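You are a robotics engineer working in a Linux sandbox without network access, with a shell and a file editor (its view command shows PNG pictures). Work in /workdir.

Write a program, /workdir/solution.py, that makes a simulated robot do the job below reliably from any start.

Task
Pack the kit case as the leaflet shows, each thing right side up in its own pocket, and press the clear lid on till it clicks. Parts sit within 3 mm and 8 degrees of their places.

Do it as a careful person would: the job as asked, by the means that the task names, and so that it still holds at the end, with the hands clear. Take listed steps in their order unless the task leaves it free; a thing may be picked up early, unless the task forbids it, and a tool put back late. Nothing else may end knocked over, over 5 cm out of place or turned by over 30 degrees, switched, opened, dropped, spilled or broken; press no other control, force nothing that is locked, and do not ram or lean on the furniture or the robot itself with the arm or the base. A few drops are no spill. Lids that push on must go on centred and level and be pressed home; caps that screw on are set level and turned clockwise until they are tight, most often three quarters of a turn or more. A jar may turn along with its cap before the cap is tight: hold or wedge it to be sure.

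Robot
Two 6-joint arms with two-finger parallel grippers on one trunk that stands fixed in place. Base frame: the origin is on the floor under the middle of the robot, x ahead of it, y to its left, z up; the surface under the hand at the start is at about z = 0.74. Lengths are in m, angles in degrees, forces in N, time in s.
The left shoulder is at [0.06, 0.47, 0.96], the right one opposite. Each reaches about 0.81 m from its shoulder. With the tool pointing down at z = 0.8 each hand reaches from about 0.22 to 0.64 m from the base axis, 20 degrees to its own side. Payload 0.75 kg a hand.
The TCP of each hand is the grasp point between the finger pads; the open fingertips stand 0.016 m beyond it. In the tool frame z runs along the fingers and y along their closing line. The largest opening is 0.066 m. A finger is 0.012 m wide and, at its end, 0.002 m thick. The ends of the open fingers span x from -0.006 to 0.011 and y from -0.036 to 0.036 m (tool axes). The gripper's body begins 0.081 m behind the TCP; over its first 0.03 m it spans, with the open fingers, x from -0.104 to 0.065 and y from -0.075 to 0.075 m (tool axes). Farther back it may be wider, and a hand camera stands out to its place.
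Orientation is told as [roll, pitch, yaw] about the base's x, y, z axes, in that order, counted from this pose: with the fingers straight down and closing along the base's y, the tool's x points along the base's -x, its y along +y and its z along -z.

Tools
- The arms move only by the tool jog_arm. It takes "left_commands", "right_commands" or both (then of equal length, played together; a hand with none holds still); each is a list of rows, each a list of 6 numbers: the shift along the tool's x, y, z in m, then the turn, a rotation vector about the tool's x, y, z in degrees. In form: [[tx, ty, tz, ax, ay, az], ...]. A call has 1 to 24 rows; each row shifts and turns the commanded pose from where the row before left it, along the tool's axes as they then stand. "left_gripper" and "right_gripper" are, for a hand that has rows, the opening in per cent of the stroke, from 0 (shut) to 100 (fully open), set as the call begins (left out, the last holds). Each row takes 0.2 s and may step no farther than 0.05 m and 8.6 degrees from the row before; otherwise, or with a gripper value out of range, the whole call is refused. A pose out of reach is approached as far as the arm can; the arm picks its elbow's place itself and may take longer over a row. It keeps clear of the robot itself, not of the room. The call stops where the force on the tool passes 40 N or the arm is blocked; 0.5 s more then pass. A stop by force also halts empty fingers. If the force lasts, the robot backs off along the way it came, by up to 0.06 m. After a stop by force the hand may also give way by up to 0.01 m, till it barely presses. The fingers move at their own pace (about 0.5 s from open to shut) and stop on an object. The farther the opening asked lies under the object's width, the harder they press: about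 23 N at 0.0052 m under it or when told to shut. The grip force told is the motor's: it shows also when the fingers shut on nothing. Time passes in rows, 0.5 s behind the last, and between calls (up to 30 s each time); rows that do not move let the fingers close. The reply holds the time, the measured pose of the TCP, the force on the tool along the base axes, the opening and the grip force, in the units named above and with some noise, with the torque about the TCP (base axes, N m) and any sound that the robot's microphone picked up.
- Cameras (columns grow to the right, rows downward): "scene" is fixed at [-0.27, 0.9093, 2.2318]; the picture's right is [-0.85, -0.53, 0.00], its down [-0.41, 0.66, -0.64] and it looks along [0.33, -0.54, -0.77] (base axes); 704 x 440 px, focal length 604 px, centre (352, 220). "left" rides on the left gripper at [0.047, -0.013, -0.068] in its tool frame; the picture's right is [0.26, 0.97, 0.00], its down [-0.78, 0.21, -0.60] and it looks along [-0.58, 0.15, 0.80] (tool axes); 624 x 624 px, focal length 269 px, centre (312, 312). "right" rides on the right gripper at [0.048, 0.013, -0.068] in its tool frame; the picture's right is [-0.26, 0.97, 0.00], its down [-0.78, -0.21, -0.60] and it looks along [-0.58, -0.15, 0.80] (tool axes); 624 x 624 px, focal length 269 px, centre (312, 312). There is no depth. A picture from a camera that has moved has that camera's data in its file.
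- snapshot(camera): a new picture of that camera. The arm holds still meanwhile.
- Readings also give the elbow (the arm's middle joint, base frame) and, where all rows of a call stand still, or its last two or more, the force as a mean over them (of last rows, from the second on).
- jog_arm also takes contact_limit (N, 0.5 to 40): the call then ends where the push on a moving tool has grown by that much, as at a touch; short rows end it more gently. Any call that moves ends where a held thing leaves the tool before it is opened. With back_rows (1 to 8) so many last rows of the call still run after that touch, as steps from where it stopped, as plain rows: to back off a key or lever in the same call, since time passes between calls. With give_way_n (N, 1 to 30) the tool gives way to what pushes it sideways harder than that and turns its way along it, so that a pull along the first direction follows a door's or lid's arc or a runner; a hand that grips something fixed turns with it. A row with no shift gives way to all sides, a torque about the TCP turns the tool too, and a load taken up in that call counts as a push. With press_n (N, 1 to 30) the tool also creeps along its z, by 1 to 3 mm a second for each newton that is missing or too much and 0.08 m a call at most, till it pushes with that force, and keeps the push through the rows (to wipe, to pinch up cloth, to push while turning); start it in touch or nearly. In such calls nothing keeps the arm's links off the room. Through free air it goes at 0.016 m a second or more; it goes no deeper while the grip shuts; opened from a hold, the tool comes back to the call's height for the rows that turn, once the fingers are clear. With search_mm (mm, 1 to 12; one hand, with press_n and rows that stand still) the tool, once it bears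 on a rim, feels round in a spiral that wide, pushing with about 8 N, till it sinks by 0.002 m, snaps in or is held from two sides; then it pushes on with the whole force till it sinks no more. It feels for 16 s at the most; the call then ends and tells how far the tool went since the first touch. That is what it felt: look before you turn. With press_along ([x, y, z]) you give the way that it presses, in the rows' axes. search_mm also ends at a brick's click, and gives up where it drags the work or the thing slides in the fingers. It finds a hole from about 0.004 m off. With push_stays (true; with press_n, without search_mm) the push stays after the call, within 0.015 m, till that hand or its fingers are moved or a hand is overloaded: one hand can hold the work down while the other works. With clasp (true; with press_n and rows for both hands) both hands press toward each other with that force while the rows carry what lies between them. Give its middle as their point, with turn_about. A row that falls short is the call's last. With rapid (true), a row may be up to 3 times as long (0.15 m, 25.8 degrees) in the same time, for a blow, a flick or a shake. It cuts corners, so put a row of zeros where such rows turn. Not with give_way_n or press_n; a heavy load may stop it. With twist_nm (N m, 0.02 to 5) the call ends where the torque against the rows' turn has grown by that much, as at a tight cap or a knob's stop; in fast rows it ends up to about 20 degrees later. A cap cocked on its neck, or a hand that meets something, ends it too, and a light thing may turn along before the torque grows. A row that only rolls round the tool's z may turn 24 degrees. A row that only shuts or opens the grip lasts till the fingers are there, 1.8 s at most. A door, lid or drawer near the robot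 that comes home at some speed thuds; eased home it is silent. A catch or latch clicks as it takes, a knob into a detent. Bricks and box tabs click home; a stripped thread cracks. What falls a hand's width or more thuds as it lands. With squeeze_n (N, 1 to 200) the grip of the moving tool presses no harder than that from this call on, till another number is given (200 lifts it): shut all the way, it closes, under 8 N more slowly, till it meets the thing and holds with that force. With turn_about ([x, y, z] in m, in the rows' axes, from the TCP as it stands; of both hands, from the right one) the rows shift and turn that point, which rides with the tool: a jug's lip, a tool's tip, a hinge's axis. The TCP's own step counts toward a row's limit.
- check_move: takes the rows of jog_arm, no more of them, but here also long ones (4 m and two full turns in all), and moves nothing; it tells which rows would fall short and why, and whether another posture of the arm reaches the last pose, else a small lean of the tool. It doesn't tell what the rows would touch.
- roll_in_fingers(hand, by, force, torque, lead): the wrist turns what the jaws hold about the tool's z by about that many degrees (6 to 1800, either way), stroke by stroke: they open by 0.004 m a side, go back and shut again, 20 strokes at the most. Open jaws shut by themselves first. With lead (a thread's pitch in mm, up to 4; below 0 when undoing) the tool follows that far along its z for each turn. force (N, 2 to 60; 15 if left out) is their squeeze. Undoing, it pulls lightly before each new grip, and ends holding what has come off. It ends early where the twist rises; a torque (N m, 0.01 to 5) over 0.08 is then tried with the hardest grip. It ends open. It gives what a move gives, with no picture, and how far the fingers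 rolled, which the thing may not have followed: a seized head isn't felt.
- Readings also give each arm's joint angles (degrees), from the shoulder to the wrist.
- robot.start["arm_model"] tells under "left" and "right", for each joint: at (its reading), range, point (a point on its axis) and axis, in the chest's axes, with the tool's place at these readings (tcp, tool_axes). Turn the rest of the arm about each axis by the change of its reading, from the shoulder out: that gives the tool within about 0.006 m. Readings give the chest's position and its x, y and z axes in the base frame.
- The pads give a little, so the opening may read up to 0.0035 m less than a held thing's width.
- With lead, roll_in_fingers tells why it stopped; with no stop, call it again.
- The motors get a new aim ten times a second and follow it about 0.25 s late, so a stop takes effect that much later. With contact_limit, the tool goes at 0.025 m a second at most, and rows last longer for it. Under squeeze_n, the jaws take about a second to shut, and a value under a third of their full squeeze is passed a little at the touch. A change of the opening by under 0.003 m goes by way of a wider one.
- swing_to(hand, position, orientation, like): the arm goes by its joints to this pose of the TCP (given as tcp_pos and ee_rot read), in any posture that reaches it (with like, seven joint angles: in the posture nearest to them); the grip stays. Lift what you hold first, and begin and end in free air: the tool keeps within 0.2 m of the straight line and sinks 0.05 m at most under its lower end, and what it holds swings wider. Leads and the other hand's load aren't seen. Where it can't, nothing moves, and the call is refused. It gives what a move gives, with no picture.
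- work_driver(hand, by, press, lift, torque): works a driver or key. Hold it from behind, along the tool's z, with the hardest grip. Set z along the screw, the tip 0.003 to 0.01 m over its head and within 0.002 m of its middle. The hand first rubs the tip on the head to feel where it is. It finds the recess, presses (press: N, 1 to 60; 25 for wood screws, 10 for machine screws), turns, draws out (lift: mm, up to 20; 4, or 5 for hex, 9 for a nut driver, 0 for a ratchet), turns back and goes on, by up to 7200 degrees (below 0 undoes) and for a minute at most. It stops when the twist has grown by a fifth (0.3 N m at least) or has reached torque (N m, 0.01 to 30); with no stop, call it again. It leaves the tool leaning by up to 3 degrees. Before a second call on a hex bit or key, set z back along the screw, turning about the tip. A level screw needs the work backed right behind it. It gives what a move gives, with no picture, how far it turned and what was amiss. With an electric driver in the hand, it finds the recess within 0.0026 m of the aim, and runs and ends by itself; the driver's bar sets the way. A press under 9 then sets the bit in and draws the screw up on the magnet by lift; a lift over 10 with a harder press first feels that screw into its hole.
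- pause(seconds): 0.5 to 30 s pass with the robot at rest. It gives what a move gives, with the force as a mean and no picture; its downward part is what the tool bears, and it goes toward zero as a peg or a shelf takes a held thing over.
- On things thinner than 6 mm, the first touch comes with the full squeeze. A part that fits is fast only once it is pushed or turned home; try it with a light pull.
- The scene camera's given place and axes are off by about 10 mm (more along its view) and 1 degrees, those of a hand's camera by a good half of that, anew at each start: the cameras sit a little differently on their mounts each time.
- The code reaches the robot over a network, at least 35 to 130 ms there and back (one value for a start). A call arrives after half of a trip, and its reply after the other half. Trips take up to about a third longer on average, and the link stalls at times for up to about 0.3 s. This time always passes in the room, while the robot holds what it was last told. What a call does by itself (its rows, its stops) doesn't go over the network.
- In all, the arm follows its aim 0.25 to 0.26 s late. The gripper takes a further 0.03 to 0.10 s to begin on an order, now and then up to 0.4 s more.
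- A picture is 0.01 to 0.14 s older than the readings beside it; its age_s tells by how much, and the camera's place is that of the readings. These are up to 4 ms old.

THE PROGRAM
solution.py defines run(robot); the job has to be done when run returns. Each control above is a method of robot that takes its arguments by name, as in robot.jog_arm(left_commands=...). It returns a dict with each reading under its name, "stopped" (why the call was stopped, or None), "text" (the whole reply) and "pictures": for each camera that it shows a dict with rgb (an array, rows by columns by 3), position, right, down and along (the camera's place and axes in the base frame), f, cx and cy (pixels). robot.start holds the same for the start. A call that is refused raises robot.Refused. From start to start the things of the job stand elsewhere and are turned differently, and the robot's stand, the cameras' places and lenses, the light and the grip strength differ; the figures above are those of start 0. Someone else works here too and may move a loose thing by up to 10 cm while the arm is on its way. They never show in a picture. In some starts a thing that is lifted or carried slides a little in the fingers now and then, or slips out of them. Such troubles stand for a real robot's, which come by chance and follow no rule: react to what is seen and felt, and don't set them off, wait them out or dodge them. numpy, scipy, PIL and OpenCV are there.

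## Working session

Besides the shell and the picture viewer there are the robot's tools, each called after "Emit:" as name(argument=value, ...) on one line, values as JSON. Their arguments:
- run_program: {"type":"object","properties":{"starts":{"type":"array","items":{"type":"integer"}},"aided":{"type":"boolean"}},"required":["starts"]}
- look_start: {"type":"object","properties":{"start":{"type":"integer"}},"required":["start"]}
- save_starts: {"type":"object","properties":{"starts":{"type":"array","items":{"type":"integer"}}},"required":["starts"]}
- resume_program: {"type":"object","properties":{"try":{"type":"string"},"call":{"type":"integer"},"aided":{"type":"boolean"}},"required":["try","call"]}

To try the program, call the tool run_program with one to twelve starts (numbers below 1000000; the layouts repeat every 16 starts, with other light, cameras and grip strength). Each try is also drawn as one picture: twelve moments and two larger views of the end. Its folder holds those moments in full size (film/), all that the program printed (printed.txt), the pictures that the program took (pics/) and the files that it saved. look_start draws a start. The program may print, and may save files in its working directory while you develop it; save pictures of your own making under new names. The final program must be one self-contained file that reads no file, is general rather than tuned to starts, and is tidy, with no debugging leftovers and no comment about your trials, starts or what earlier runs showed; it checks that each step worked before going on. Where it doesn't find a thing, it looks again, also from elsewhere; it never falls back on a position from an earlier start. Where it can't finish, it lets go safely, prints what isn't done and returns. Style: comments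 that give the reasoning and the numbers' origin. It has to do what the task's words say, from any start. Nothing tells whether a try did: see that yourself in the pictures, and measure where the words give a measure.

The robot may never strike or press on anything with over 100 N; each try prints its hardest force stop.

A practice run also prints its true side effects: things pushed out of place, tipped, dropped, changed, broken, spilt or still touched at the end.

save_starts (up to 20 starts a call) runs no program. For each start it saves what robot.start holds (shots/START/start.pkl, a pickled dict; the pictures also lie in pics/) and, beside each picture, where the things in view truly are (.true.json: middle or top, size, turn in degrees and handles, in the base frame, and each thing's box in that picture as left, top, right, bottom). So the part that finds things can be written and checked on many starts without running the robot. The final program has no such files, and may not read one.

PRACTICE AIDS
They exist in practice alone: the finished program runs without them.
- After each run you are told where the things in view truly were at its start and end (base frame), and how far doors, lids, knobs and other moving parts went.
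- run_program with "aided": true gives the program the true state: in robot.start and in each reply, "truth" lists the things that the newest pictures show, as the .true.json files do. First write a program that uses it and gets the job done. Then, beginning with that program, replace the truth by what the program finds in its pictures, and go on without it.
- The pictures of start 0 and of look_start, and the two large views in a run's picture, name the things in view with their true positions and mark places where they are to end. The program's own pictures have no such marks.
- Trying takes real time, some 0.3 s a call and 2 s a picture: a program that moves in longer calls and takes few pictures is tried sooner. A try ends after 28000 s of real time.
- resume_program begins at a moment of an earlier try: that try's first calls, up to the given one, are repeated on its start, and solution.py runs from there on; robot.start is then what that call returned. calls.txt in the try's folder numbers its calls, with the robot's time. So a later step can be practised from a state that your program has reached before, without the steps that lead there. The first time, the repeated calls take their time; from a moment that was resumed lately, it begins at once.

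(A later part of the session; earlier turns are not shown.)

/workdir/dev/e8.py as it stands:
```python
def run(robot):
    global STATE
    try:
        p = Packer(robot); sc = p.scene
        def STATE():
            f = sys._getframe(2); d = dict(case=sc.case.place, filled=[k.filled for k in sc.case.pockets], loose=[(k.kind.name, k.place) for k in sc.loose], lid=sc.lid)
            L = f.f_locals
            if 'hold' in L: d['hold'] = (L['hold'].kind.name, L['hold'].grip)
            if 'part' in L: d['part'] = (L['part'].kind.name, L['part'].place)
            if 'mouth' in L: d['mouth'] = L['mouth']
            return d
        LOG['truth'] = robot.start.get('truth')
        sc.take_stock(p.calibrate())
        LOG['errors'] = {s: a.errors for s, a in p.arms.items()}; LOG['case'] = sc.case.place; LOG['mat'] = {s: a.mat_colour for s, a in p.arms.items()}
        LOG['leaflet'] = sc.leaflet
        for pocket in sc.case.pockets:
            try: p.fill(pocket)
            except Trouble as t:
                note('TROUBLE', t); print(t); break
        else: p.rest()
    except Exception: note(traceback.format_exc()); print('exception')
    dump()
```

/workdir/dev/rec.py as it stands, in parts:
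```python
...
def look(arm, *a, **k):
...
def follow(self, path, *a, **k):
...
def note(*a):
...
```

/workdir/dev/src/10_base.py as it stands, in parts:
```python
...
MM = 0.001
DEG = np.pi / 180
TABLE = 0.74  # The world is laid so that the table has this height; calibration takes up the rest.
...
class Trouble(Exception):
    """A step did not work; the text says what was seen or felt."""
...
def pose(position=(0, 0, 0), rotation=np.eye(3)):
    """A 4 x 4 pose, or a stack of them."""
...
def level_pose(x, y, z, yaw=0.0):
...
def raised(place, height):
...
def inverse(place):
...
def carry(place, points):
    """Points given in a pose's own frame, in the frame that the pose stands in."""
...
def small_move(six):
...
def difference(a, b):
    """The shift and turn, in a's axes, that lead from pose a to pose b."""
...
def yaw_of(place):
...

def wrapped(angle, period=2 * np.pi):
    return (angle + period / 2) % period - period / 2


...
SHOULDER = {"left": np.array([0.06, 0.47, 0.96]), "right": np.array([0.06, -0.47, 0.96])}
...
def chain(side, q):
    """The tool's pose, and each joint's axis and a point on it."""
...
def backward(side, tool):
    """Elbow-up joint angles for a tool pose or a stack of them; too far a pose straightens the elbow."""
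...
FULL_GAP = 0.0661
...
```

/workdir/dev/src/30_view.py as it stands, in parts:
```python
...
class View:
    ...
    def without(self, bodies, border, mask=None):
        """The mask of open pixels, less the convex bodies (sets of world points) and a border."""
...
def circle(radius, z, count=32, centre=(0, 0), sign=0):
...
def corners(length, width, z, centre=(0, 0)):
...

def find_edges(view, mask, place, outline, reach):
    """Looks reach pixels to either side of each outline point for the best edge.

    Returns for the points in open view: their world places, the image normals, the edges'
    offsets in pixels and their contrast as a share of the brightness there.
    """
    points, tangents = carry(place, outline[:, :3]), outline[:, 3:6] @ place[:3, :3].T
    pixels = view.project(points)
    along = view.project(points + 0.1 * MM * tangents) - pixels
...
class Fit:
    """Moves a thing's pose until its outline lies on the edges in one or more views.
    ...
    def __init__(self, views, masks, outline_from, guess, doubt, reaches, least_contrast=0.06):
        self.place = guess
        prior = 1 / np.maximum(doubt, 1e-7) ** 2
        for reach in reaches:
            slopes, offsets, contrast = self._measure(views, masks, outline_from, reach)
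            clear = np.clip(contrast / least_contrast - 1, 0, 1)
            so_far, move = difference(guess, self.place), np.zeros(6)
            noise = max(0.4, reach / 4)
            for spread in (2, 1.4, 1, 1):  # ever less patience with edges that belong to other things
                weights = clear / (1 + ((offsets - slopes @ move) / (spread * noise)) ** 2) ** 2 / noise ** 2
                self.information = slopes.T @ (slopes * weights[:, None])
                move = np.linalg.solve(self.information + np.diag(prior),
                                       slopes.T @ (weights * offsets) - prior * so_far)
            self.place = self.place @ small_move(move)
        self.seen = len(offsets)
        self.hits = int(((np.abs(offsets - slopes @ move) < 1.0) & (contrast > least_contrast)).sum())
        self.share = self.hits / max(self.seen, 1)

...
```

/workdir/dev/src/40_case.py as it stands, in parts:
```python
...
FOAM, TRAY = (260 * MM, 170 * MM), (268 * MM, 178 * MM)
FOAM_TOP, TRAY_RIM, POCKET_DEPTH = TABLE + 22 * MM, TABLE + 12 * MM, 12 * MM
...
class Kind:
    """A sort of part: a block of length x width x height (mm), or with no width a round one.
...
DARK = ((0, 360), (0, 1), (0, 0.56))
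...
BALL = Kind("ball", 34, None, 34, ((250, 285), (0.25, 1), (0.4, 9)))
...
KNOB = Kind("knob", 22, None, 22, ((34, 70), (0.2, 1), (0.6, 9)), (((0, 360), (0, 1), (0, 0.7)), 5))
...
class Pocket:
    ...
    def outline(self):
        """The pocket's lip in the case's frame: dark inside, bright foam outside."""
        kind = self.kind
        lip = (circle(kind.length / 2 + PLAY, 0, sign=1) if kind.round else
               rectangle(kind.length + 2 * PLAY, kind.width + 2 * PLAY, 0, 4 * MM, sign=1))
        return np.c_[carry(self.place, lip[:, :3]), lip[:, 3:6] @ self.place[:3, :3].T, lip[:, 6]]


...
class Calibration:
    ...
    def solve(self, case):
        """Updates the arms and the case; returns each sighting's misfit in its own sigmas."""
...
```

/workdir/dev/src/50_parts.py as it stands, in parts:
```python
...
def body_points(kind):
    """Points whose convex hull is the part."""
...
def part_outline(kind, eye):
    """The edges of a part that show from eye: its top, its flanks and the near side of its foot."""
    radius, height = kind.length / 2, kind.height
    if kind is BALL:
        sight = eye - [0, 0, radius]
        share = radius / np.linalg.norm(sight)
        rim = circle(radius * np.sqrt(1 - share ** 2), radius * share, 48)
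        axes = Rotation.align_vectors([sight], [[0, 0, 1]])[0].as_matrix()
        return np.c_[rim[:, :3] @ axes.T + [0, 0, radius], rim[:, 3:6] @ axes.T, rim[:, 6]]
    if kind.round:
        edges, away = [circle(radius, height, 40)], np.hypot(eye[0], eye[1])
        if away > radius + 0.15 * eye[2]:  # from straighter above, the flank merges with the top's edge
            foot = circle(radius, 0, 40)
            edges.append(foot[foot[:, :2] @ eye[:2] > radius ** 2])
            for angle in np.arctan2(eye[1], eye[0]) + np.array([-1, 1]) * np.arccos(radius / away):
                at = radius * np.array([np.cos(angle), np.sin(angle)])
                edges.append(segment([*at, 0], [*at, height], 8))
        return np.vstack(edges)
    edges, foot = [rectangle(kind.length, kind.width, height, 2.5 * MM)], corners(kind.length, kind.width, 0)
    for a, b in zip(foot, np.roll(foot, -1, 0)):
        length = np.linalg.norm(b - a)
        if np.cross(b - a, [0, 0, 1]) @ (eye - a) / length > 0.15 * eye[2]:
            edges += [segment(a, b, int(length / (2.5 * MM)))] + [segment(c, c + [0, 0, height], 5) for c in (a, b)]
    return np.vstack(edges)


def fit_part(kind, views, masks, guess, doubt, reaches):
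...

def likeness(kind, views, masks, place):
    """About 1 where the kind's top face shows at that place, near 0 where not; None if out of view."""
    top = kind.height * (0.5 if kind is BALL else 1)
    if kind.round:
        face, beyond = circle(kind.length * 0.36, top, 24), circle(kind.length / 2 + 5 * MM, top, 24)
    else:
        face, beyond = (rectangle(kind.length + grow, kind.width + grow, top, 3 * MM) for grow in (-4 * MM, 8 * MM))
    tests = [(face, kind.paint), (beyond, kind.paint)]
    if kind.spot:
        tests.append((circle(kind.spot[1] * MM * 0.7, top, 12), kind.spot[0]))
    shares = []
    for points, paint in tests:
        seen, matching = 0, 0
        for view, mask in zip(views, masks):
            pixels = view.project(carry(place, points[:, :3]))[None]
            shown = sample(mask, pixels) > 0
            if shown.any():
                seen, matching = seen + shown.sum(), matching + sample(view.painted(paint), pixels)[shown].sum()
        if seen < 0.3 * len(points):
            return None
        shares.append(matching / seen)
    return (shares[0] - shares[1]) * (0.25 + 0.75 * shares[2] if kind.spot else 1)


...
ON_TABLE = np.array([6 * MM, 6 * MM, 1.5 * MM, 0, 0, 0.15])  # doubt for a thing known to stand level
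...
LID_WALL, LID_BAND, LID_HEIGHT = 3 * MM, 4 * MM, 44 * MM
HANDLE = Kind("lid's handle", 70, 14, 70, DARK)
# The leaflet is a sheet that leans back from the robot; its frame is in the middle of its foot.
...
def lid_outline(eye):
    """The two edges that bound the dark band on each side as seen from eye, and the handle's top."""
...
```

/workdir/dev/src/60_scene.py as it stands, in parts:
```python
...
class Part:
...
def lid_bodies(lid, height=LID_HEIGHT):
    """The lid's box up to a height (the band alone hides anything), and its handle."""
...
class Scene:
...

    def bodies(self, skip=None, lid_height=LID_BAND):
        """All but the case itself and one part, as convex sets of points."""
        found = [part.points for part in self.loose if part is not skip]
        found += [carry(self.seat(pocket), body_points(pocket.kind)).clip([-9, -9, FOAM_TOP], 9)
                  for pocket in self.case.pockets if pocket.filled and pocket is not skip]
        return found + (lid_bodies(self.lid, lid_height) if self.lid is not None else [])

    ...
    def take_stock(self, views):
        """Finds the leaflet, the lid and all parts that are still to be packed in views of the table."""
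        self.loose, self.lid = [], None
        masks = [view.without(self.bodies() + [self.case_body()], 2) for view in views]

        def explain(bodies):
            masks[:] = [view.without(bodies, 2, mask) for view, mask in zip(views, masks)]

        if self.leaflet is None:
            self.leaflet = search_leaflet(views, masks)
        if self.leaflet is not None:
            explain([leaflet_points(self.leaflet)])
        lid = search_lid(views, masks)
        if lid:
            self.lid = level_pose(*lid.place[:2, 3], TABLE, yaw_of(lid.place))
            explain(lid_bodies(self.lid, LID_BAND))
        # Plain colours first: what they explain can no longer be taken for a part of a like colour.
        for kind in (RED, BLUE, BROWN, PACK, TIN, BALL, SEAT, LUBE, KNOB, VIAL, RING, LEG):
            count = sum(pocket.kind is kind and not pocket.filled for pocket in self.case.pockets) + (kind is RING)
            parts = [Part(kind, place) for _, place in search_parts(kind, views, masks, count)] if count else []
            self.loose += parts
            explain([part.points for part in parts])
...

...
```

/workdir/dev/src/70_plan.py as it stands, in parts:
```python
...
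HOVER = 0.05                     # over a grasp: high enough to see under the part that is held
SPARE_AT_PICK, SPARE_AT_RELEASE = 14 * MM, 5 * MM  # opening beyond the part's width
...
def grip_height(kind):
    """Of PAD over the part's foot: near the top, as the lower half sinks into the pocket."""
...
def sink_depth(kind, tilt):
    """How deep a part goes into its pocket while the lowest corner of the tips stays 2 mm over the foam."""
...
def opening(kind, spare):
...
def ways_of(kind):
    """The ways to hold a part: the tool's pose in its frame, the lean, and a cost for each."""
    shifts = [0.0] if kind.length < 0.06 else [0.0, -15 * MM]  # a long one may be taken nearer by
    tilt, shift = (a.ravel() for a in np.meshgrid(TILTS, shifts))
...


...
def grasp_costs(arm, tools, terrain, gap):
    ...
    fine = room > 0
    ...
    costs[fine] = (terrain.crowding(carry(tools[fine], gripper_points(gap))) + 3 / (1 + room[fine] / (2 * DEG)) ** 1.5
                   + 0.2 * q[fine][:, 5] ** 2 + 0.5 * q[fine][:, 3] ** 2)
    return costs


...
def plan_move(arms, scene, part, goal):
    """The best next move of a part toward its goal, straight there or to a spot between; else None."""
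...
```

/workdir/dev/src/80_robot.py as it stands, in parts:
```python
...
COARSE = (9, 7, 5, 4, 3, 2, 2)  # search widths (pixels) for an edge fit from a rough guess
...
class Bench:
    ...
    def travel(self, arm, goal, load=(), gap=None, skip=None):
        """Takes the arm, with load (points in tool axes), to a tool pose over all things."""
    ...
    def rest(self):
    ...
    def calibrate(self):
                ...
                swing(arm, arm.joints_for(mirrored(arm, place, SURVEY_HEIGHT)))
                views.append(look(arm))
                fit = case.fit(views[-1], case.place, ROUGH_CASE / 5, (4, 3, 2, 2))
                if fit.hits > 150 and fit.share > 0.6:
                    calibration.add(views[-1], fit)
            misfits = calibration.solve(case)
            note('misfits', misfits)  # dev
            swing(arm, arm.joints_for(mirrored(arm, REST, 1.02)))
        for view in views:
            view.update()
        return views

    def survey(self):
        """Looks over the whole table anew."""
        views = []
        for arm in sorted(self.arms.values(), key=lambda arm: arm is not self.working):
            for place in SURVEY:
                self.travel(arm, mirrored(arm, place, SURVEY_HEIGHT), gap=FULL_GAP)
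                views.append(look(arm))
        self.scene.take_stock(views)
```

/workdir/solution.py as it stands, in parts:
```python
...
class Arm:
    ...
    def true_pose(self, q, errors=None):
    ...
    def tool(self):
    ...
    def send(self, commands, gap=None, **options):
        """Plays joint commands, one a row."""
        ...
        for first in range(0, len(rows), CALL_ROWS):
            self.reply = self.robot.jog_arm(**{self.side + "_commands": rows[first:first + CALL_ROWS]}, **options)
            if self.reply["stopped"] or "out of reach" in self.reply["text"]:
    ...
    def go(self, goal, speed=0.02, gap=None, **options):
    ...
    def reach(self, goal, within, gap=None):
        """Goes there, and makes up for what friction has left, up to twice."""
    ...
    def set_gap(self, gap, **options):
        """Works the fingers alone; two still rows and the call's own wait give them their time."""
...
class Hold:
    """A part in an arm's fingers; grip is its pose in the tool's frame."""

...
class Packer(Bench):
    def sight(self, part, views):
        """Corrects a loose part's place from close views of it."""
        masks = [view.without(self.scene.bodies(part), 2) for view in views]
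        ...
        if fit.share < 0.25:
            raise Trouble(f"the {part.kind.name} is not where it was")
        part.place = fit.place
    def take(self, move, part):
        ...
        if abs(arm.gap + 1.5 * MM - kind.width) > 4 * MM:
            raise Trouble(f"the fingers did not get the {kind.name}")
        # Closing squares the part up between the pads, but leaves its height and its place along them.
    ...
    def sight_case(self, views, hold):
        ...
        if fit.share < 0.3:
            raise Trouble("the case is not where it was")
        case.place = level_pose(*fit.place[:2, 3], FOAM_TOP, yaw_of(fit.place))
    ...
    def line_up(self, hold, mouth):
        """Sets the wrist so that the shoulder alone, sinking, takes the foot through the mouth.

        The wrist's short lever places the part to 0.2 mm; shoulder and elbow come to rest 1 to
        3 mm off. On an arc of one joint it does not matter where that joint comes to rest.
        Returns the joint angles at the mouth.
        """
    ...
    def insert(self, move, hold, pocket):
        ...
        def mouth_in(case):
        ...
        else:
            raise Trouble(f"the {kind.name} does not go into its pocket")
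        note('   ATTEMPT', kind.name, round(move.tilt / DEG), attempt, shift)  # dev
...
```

View /tmp/a.png

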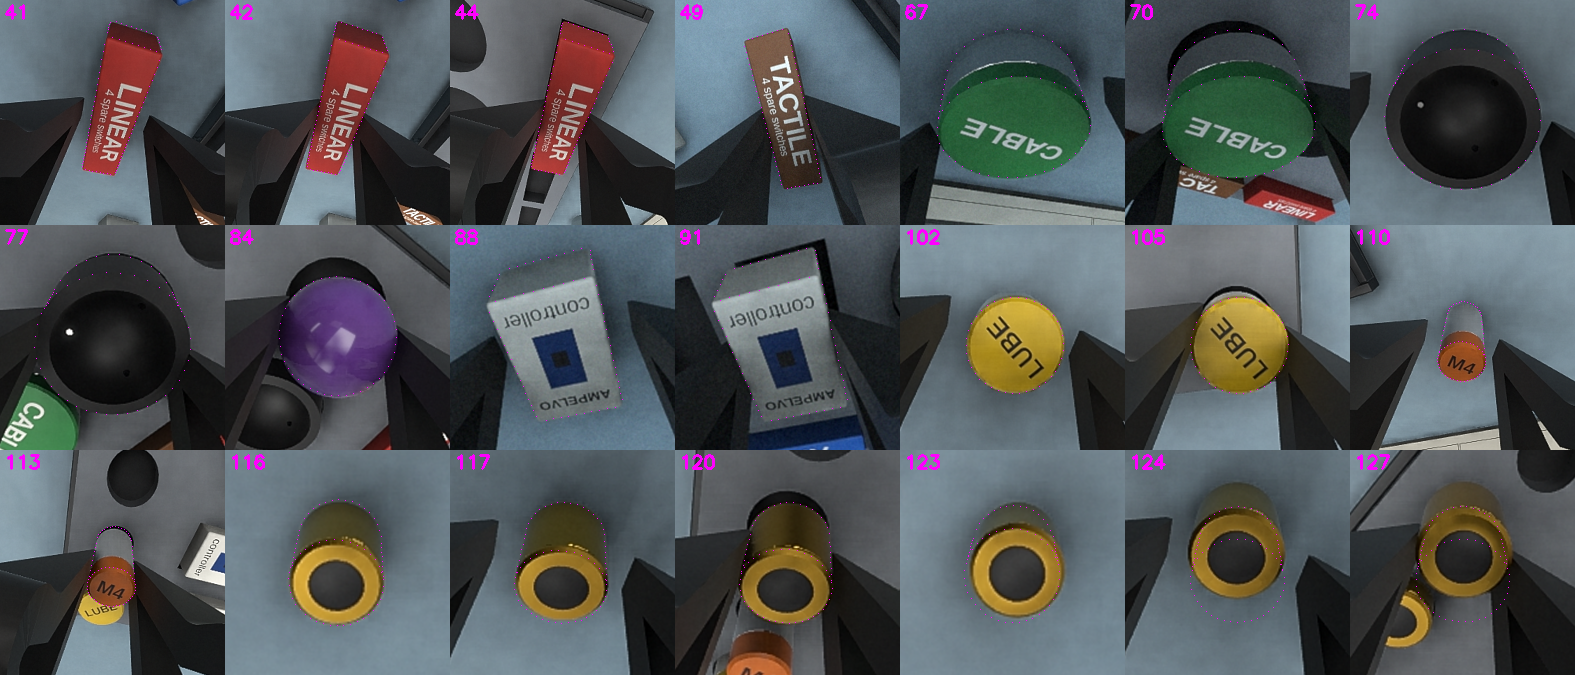

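```bash
cd /workdir && python - <<'E'
import re
p='dev/src/50_parts.py';s=open(p).read()
s=s.replace('''    radius, height = kind.length / 2, kind.height
    if kind is BALL:
        sight''','''    radius, height = kind.length / 2, kind.height
    if kind is LID:
        return lid_outline(eye)
    if kind is BALL:
        sight''')
s=s.replace('''        edges, away = [circle(radius, height, 40)], np.hypot(eye[0], eye[1])
''','''        edges, away = [circle(radius, height, 40)], np.hypot(eye[0], eye[1])
        if kind is KNOB:
            edges = [circle(9.9 * MM, height, 32), circle(6.3 * MM, height, 24, sign=1)]
''')
s=s.replace('''def likeness(''','''def best_fit(kind, views, masks, guess, doubt, shifts):
    """The fit that meets the most edges, of those begun at several shifts from the guess."""
    return max((fit_part(kind, views, masks, guess @ pose(shift), doubt, (7, 5, 3, 2, 2)) for shift in shifts),
               key=lambda fit: fit.hits)


def likeness(''')
s=s.replace('HANDLE = Kind("lid\'s handle", 70, 14, 70, DARK)','LID = Kind("lid", 70, 14, 70, DARK)  # the sizes are its handle\'s, by which it is held')
s=s.replace('HANDLE','LID')
open(p,'w').write(s)
for f in ('60_scene','70_plan'):
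    p=f'dev/src/{f}.py';s=open(p).read().replace('HANDLE','LID');open(p,'w').write(s)
p='dev/src/60_scene.py';s=open(p).read()
s=s.replace('''        return found + (lid_bodies(self.lid, lid_height) if self.lid is not None else [])''','''        if self.lid is not None:
            box, handle = lid_bodies(self.lid.place, lid_height)
            found += [box, handle] if self.lid is not skip else [box] * (lid_height == LID_HEIGHT)
        return found''')
s=s.replace('''            self.lid = level_pose(*lid.place[:2, 3], TABLE, yaw_of(lid.place))
            explain(lid_bodies(self.lid, LID_BAND))''','''            self.lid = Part(LID, levelled(lid.place, TABLE))
            explain(lid_bodies(self.lid.place, LID_BAND))''')
open(p,'w').write(s)
p='dev/src/10_base.py';s=open(p).read()
s=s.replace('''def wrapped(''','''def levelled(place, z):
    return level_pose(*place[:2, 3], z, yaw_of(place))


def wrapped(''')
open(p,'w').write(s)
p='dev/src/70_plan.py';s=open(p).read()
s=s.replace("+ 0.2 * q[fine][:, 5] ** 2 + 0.5 * q[fine][:, 3] ** 2)","+ 0.2 * q[fine][:, 5] ** 2 + 0.5 * q[fine][:, 3] ** 2 + (35 * DEG / q[fine][:, 2]) ** 4)")
s=s.replace("shifts = [0.0] if kind.length < 0.06 else","shifts = [0.0] if kind.length < 0.06 or kind is LID else")
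open(p,'w').write(s)
p='dev/src/80_robot.py';s=open(p).read()
s=s.replace('''                views.append(look(arm))
        self.scene.take_stock(views)''','''                views.append(look(arm))
        self.find_case(views)
        self.scene.take_stock(views)

    def find_case(self, views):
        case = self.scene.case
        outline = case.outline()

        def fit_at(place):
            case.place = levelled(place, FOAM_TOP)
            masks = [view.without(self.scene.packed_bodies(), 2) for view in views]
            return Fit(views, masks, lambda eye: outline, case.place, ON_TABLE, (5, 3, 2, 2))

        fit = fit_at(case.place)
        note('find_case', fit.hits, fit.share)  # dev
        if fit.share < 0.5:
            guesses = [found.place for found in map(case.search, views) if found]
            fit = max([fit] + [fit_at(guess) for guess in guesses], key=lambda fit: fit.hits)
            note('find_case again', len(guesses), fit.hits, fit.share)  # dev
        case.place = levelled(fit.place, FOAM_TOP)''')
open(p,'w').write(s)
p='dev/src/60_scene.py';s=open(p).read()
s=s.replace('''    def bodies(self, skip=None, lid_height=LID_BAND):''','''    def packed_bodies(self, skip=None):
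        return [carry(self.seat(pocket), body_points(pocket.kind)).clip([-9, -9, FOAM_TOP], 9)
                for pocket in self.case.pockets if pocket.filled and pocket is not skip]

    def bodies(self, skip=None, lid_height=LID_BAND):''')
s=s.replace('''        found = [part.points for part in self.loose if part is not skip]
        found += [carry(self.seat(pocket), body_points(pocket.kind)).clip([-9, -9, FOAM_TOP], 9)
                  for pocket in self.case.pockets if pocket.filled and pocket is not skip]
''','''        found = [part.points for part in self.loose if part is not skip] + self.packed_bodies(skip)
''')
open(p,'w').write(s)
E
cat > dev/src/90_job.py <<'E'


# ---------------------------------------------------------------- handling the parts

def grid(*axes):
    """All combinations of shifts along x, y and z, given in mm."""
    return np.stack(np.meshgrid(*axes), -1).reshape(-1, 3) * MM


class Hold:
    """A part in an arm's fingers; grip is its pose in the tool's frame."""

    def __init__(self, arm, kind, grip):
        self.arm, self.kind, self.grip = arm, kind, grip

    @property
    def place(self):
        return self.arm.tool @ self.grip

    @property
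    def underside(self):
        """Points all over its foot, in tool axes."""
        length, width = TRAY if self.kind is LID else (self.kind.length, self.kind.width)
        return carry(self.grip, grid(*(np.linspace(-0.5, 0.5, int(size / 0.02) + 2) * size / MM for size in (length, width)), 0))

    def hides(self, view):
        place = view.tool @ self.grip
        if self.kind is not LID:
            return [carry(place, body_points(self.kind))]
        foot = corners(TRAY[0] - LID_WALL, TRAY[1] - LID_WALL, LID_BAND / 2)
        block = grid(*[(-2, 2)] * 3)
        return lid_bodies(place)[1:] + [carry(place, np.r_[a + block, b + block]) for a, b in zip(foot, np.roll(foot, 1, 0))]

    def tool_at(self, place):
        return place @ inverse(self.grip)

    def measure(self, view):
        """Looks whether the part has slid in the fingers, and if so where to."""
        kind, expected = self.kind, view.tool @ self.grip
        yaw = DEG * (not kind.round)
        firm = fit_part(kind, [view], [view.open], expected, [0.2 * MM, 0.3 * MM, 0.2 * MM, 0.2 * DEG, 0.3 * DEG, 0.3 * yaw], (2, 2))
        slid = best_fit(kind, [view], [view.open], expected, [3 * MM, MM, 3 * MM, 0.5 * DEG, 4 * DEG, yaw], grid((-3, 0, 3), 0, (-6, -3, 0, 3)))
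        a, b = difference(expected, firm.place), difference(expected, slid.place)  # dev
        note('   hand', view.index, firm.hits, '/', firm.seen, a[:3] / MM, a[3:] / DEG, '|', slid.hits, '/', slid.seen, b[:3] / MM, b[3:] / DEG, 'gap', self.arm.gap / MM)  # dev
        if slid.hits > firm.hits + 0.25 * firm.seen:
            note('   SLID')  # dev
            self.grip = inverse(view.tool) @ slid.place


class Packer(Bench):
    def sight(self, part, views):
        """Corrects a loose part's place from close views of it."""
        masks = [view.without(self.scene.bodies(part), 2) for view in views]
        doubt = ON_TABLE * [1, 1, 0.3, 1, 1, not part.kind.round]
        fit = best_fit(part.kind, views, masks, part.place, doubt, grid(*[(-4, 0, 4)] * 2, 0))
        like = likeness(part.kind, views[:1], [views[0].open], fit.place)
        d = difference(part.place, fit.place)  # dev
        note('   sight', views[-1].index, fit.hits, fit.share, like, d[:3] / MM, d[3:] / DEG)  # dev
        if fit.share < 0.45:
            raise Trouble(f"the {part.kind.name} is not where it was")
        part.place = fit.place

    def take(self, move, part):
        arm, kind, gap = move.arm, part.kind, opening(part.kind, SPARE_AT_PICK)
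        over = kind.height - grip_height(kind) + 22 * MM
        self.travel(arm, raised(part.place @ move.take @ move.grasp, over), gap=FULL_GAP)
        views = [look(arm)]
        self.sight(part, views)
        arm.reach(part.place @ move.take @ move.grasp, 2 * MM, gap)
        views.append(look(arm))
        self.sight(part, views)
        arm.set_gap(0)
        note('   gap', arm.gap / MM, kind.width / MM)  # dev
        if abs(arm.gap + 1.5 * MM - kind.width) > 4 * MM:
            raise Trouble(f"the fingers did not get the {kind.name}")
        # Closing squares the part up between the pads, but leaves its height and its place along them.
        view = look(arm)
        squared = view.tool @ inverse(move.grasp)
        off = difference(squared, part.place @ level_pose(0, 0, 0, yaw_of(move.take)))
        guess = squared @ small_move(off * [1, 0, 1, 0, 1, 0])
        fit = best_fit(kind, [view], [view.open], guess, [MM, MM, 0.3 * MM, 0.5 * DEG, 0.3 * DEG, DEG * (not kind.round)], grid((-2, 0, 2), 0, 0))
        d = difference(guess, fit.place)  # dev
        note('   off', off[:3] / MM, off[3:] / DEG, 'held', view.index, fit.hits, '/', fit.seen, d[:3] / MM, d[3:] / DEG)  # dev
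        if kind is LID:
            self.scene.lid = None
        else:
            self.scene.loose.remove(part)
        return Hold(arm, kind, inverse(view.tool) @ fit.place)

    def bring(self, hold, place):
        self.travel(hold.arm, hold.tool_at(place), hold.underside, hold.kind.width)
        view = look(hold.arm)
        hold.measure(view)
        return view

    def set_down(self, move, hold):
        arm, goal = move.arm, move.spot @ move.leave
        self.bring(hold, raised(goal, 0.02))
        arm.go(hold.tool_at(raised(goal, -MM)), 0.008, free=False)
        for _ in range(2):
            if hold.place[2, 3] > TABLE + MM:
                arm.go(raised(arm.tool, TABLE - 2 * MM - hold.place[2, 3]), free=False)
        note('   down', (hold.place[2, 3] - TABLE) / MM)  # dev
        part = Part(hold.kind, levelled(hold.place, TABLE))
        if hold.kind is LID:
            self.scene.lid = part
        else:
            self.scene.loose.append(part)
        arm.set_gap(opening(hold.kind, SPARE_AT_PICK))
        arm.go(raised(arm.tool, 0.035))

    def sight_case(self, views, hold):
        case, outline = self.scene.case, self.scene.case.outline()
        hidden = self.scene.bodies()
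        if hold.kind is LID:  # no pocket is open now, but the packed parts show through the lid
            hidden = []
            outline = np.vstack([outline] + [moved(raised(pocket.place, -POCKET_DEPTH), part_outline(pocket.kind, np.array([0, 0, 1.0])))
                                             for pocket in case.pockets if pocket.kind is not BALL])
        masks = [view.without(hidden + hold.hides(view), 3) for view in views]
        fit = Fit(views, masks, lambda eye: outline, case.place, [3 * MM, 3 * MM, MM, 0.3 * DEG, 0.3 * DEG, DEG], COARSE)
        d = difference(case.place, fit.place)  # dev
        note('   case', views[-1].index, fit.hits, fit.share, d[:3] / MM, d[3:] / DEG)  # dev
        if fit.share < 0.3:
            raise Trouble("the case is not where it was")
        case.place = levelled(fit.place, FOAM_TOP)
        return fit.place

    def line_up(self, hold, mouth):
        """Sets the wrist so that the shoulder alone, sinking, takes the foot through the mouth.

        The wrist's short lever places the part to 0.5 mm; shoulder and elbow come to rest 1 to
        3 mm off. On an arc of one joint it does not matter where that joint comes to rest.
        """
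        arm = hold.arm
        joints = [1, 3, 4] if hold.kind.round else [1, 3, 4, 5]
        levers = np.array([0, 0, 0, 0.17, 0.2, (TRAY[0] if hold.kind is LID else hold.kind.length) / 2])
        for _ in range(4):
            q = arm.joints

            def miss(values):
                q[joints] = values
                return difference(mouth, arm.true_pose(q) @ hold.grip)[[0, 1, 2, 5]][:len(joints)] / MM

            q[joints] = least_squares(miss, q[joints], method="lm").x
            change = q - arm.joints
            note('   line', (change * levers / MM)[3:], (hold.place[2, 3] - mouth[2, 3]) / MM)  # dev
            off = np.abs(change) * levers
            if np.linalg.norm(off) < 0.55 * MM:
                break
            arm.follow([arm.joints + change * (off > 0.2 * MM)])

    def wiggle(self, hold, mouth, radius):
        """With the push kept on, the wrist circles the foot round the mouth."""
        arm = hold.arm
        q, command = arm.joints, backward(arm.side, arm.command)
        _, axes, points = chain(arm.side, q)
        slopes = np.cross(axes[3:5], hold.place[:3, 3] - points[3:5])[:, :2].T
        yaw = np.array([axes[3, 2], axes[4, 2]]) / -axes[5, 2]
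        off = (mouth - hold.place)[:2, 3]
        commands = []
        for angle, share in zip(np.arange(11) * 45 * DEG, [0.6] + [1] * 8 + [0.5, 0]):
            wrist = np.linalg.solve(slopes, off + share * radius * np.array([np.cos(angle), np.sin(angle)]))
            commands.append(command + np.r_[0, 0, 0, wrist, yaw @ wrist])
        arm.send(commands)

    def enter(self, hold, mouth_in, start_height):
        """Brings the foot some millimetres into the mouth, and returns the mouth as last seen."""
        arm, kind = hold.arm, hold.kind

        def height():
            return difference(mouth, hold.place)[2]

        def sink(depth):
            drop = np.array([0, 1, 0, 0, 0, 0]) * (height() + depth) / np.linalg.norm((mouth[:3, 3] - SHOULDER[arm.side])[:2])
            arm.follow([arm.joints + drop * share for share in (0.4, 0.7, 1)], free=False)

        views = [self.bring(hold, raised(mouth_in(self.scene.case.place), start_height))]
        mouth = mouth_in(self.sight_case(views, hold))
        for attempt, shift in enumerate([(0, 0), (0, 0), (1.5, 0), (-1.5, 0), (0, 1.5), (0, -1.5)]):
            for _ in range(3):
                off = difference(raised(mouth, 5 * MM), hold.place)
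                if abs(off[2]) > 2.5 * MM or np.linalg.norm(off[:2]) > 3 * MM:
                    arm.go(hold.tool_at(raised(mouth, 5 * MM)))
            views = views[:attempt == 0] + [look(arm)]
            hold.measure(views[-1])
            mouth = mouth_in(self.sight_case(views, hold))
            aim = mouth @ pose([shift[0] * MM, shift[1] * MM, 0])
            self.line_up(hold, aim)
            for stage, (depth, radius) in enumerate(((5, 0), (7, 0), (0, 2), (0, 3.2))):
                if depth:
                    sink(depth * MM)
                else:
                    self.wiggle(hold, aim, radius * MM)
                note('   sink', stage, difference(mouth, hold.place)[:3] / MM, arm.reply[arm.side + '_force'])  # dev
                if height() < -3.5 * MM:
                    note('   ATTEMPT', kind.name, attempt, stage)  # dev
                    return mouth
        raise Trouble(f"the {kind.name} does not go in")

    def insert(self, move, hold, pocket):
        arm, kind = move.arm, hold.kind
        mouth = self.enter(hold, lambda case: case @ pocket.place @ move.leave, 0.04)
        arm.go(hold.tool_at(raised(mouth, -sink_depth(kind, move.tilt))), 0.004, free=False)
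        note('   deep', difference(mouth, hold.place)[:3] / MM)  # dev
        hold.measure(look(arm))
        arm.set_gap(opening(kind, SPARE_AT_RELEASE))
        pocket.filled = True
        arm.go(raised(arm.tool, HOVER))
        view = look(arm)
        seat = raised(mouth, -POCKET_DEPTH)
        fit = fit_part(kind, [view], [view.without(self.scene.bodies(pocket) , 2)], seat,
                       [2 * MM, 2 * MM, 0.5 * MM, 0.5 * DEG, 0.5 * DEG, 2 * DEG * (not kind.round)], COARSE)
        d = difference(seat, fit.place)  # dev
        note('   check', view.index, fit.hits, fit.share, d[:3] / MM, d[3:] / DEG)  # dev

    def put_lid_on(self, move, hold):
        arm = move.arm
        mouth = self.enter(hold, lambda case: case @ move.leave, 0.045)
        arm.go(hold.tool_at(raised(mouth, TRAY_RIM - FOAM_TOP - 2 * MM)), 0.004, free=False)
        note('   deep', difference(mouth, hold.place) / np.repeat([MM, DEG], 3), arm.reply['text'][-200:])  # dev
        hold.measure(look(arm))
        for force in (8, 15, 22, 30):
            arm.reply = arm.robot.jog_arm(**{arm.side + "_commands": [[0] * 6] * 10}, press_n=force, press_along=(-arm.tool[2, :3]).tolist())
            note('   press', force, difference(mouth, hold.place) / np.repeat([MM, DEG], 3), arm.reply[arm.side + '_force'], {k: v for k, v in arm.reply.items() if not k.startswith(('left', 'right', 'chest', 'text', 'pict'))}, arm.reply['text'][-300:].split('chest axes')[-1][40:], arm.reply['text'].split('time:')[0])  # dev
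            hold.measure(look(arm))
        arm.command = None
        arm.set_gap(opening(LID, SPARE_AT_PICK))
        self.scene.lid = Part(LID, raised(self.scene.case.place, TRAY_RIM - FOAM_TOP))
        arm.go(raised(arm.tool, HOVER))
        look(arm)

    def let_go(self):
        """Opens the working hand and lifts it clear."""
        arm = self.working
        if arm is not None:
            arm.set_gap(min(arm.gap + 10 * MM, FULL_GAP))
            arm.go(raised(arm.tool, 0.04))

    def fetch(self, kind, goal, finish):
        """Gets a part of that kind to its goal, where finish(move, hold) takes over."""
        for _ in range(6):
            try:
                parts = [part for part in self.scene.loose + [self.scene.lid] if part and part.kind is kind]
                plans = [(plan_move(list(self.arms.values()), self.scene, part, goal()), part) for part in parts]
                plans = [plan for plan in plans if plan[0]]
                if not plans:
                    raise Trouble(f"no {kind.name} is in reach")
                move, part = min(plans, key=lambda plan: plan[0].cost)
                note(kind.name, move.arm.side, 'tilt', round(move.tilt / DEG), 'cost', move.cost, 'relay' * (move.spot is not None), part.place[:2, 3] / MM, 't', max(a.reply['time'] for a in self.arms.values()))  # dev
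                hold = self.take(move, part)
                if move.spot is None:
                    return finish(move, hold)
                self.set_down(move, hold)
            except Trouble as trouble:
                note('TROUBLE', trouble)  # dev
                if 'in reach' in str(trouble) and getattr(self, 'again', 0): break  # dev
                self.again = 'in reach' in str(trouble)  # dev
                self.let_go()
                self.survey()
        raise Trouble(f"the {kind.name} is not in its place")

    def pack(self):
        scene = self.scene
        for pocket in scene.case.pockets:
            self.fetch(pocket.kind, lambda: scene.seat(pocket), lambda move, hold: self.insert(move, hold, pocket))
        self.fetch(LID, lambda: raised(scene.case.place, TRAY_RIM - FOAM_TOP), self.put_lid_on)
E
python - <<'E'
p='/workdir/dev/src/30_view.py';s=open(p).read()
s=s.replace('''def find_edges(''','''def moved(place, outline):
    return np.c_[carry(place, outline[:, :3]), outline[:, 3:6] @ place[:3, :3].T, outline[:, 6]]


def find_edges(''')
open(p,'w').write(s)
p='/workdir/dev/src/40_case.py';s=open(p).read()
s=s.replace("return np.c_[carry(self.place, lip[:, :3]), lip[:, 3:6] @ self.place[:3, :3].T, lip[:, 6]]","return moved(self.place, lip)")
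open(p,'w').write(s)
p='/workdir/dev/e8.py';s=open(p).read()
a=s.index("        for pocket in sc.case.pockets:");b=s.index("    except Exception")
s=s[:a]+"        p.pack(); p.rest()\n"+s[b:]
s=s.replace("lid=sc.lid)","lid=sc.lid and sc.lid.place)")
s=s.replace("except Exception: note(traceback.format_exc()); print('exception')","except Exception as e: note(traceback.format_exc()); print('exception', e)")
open(p,'w').write(s)
E
sh dev/mk.sh dev/rec.py dev/e8.py; python -m pyflakes solution.py 2>/dev/null | head
```

```text
(no output)
```

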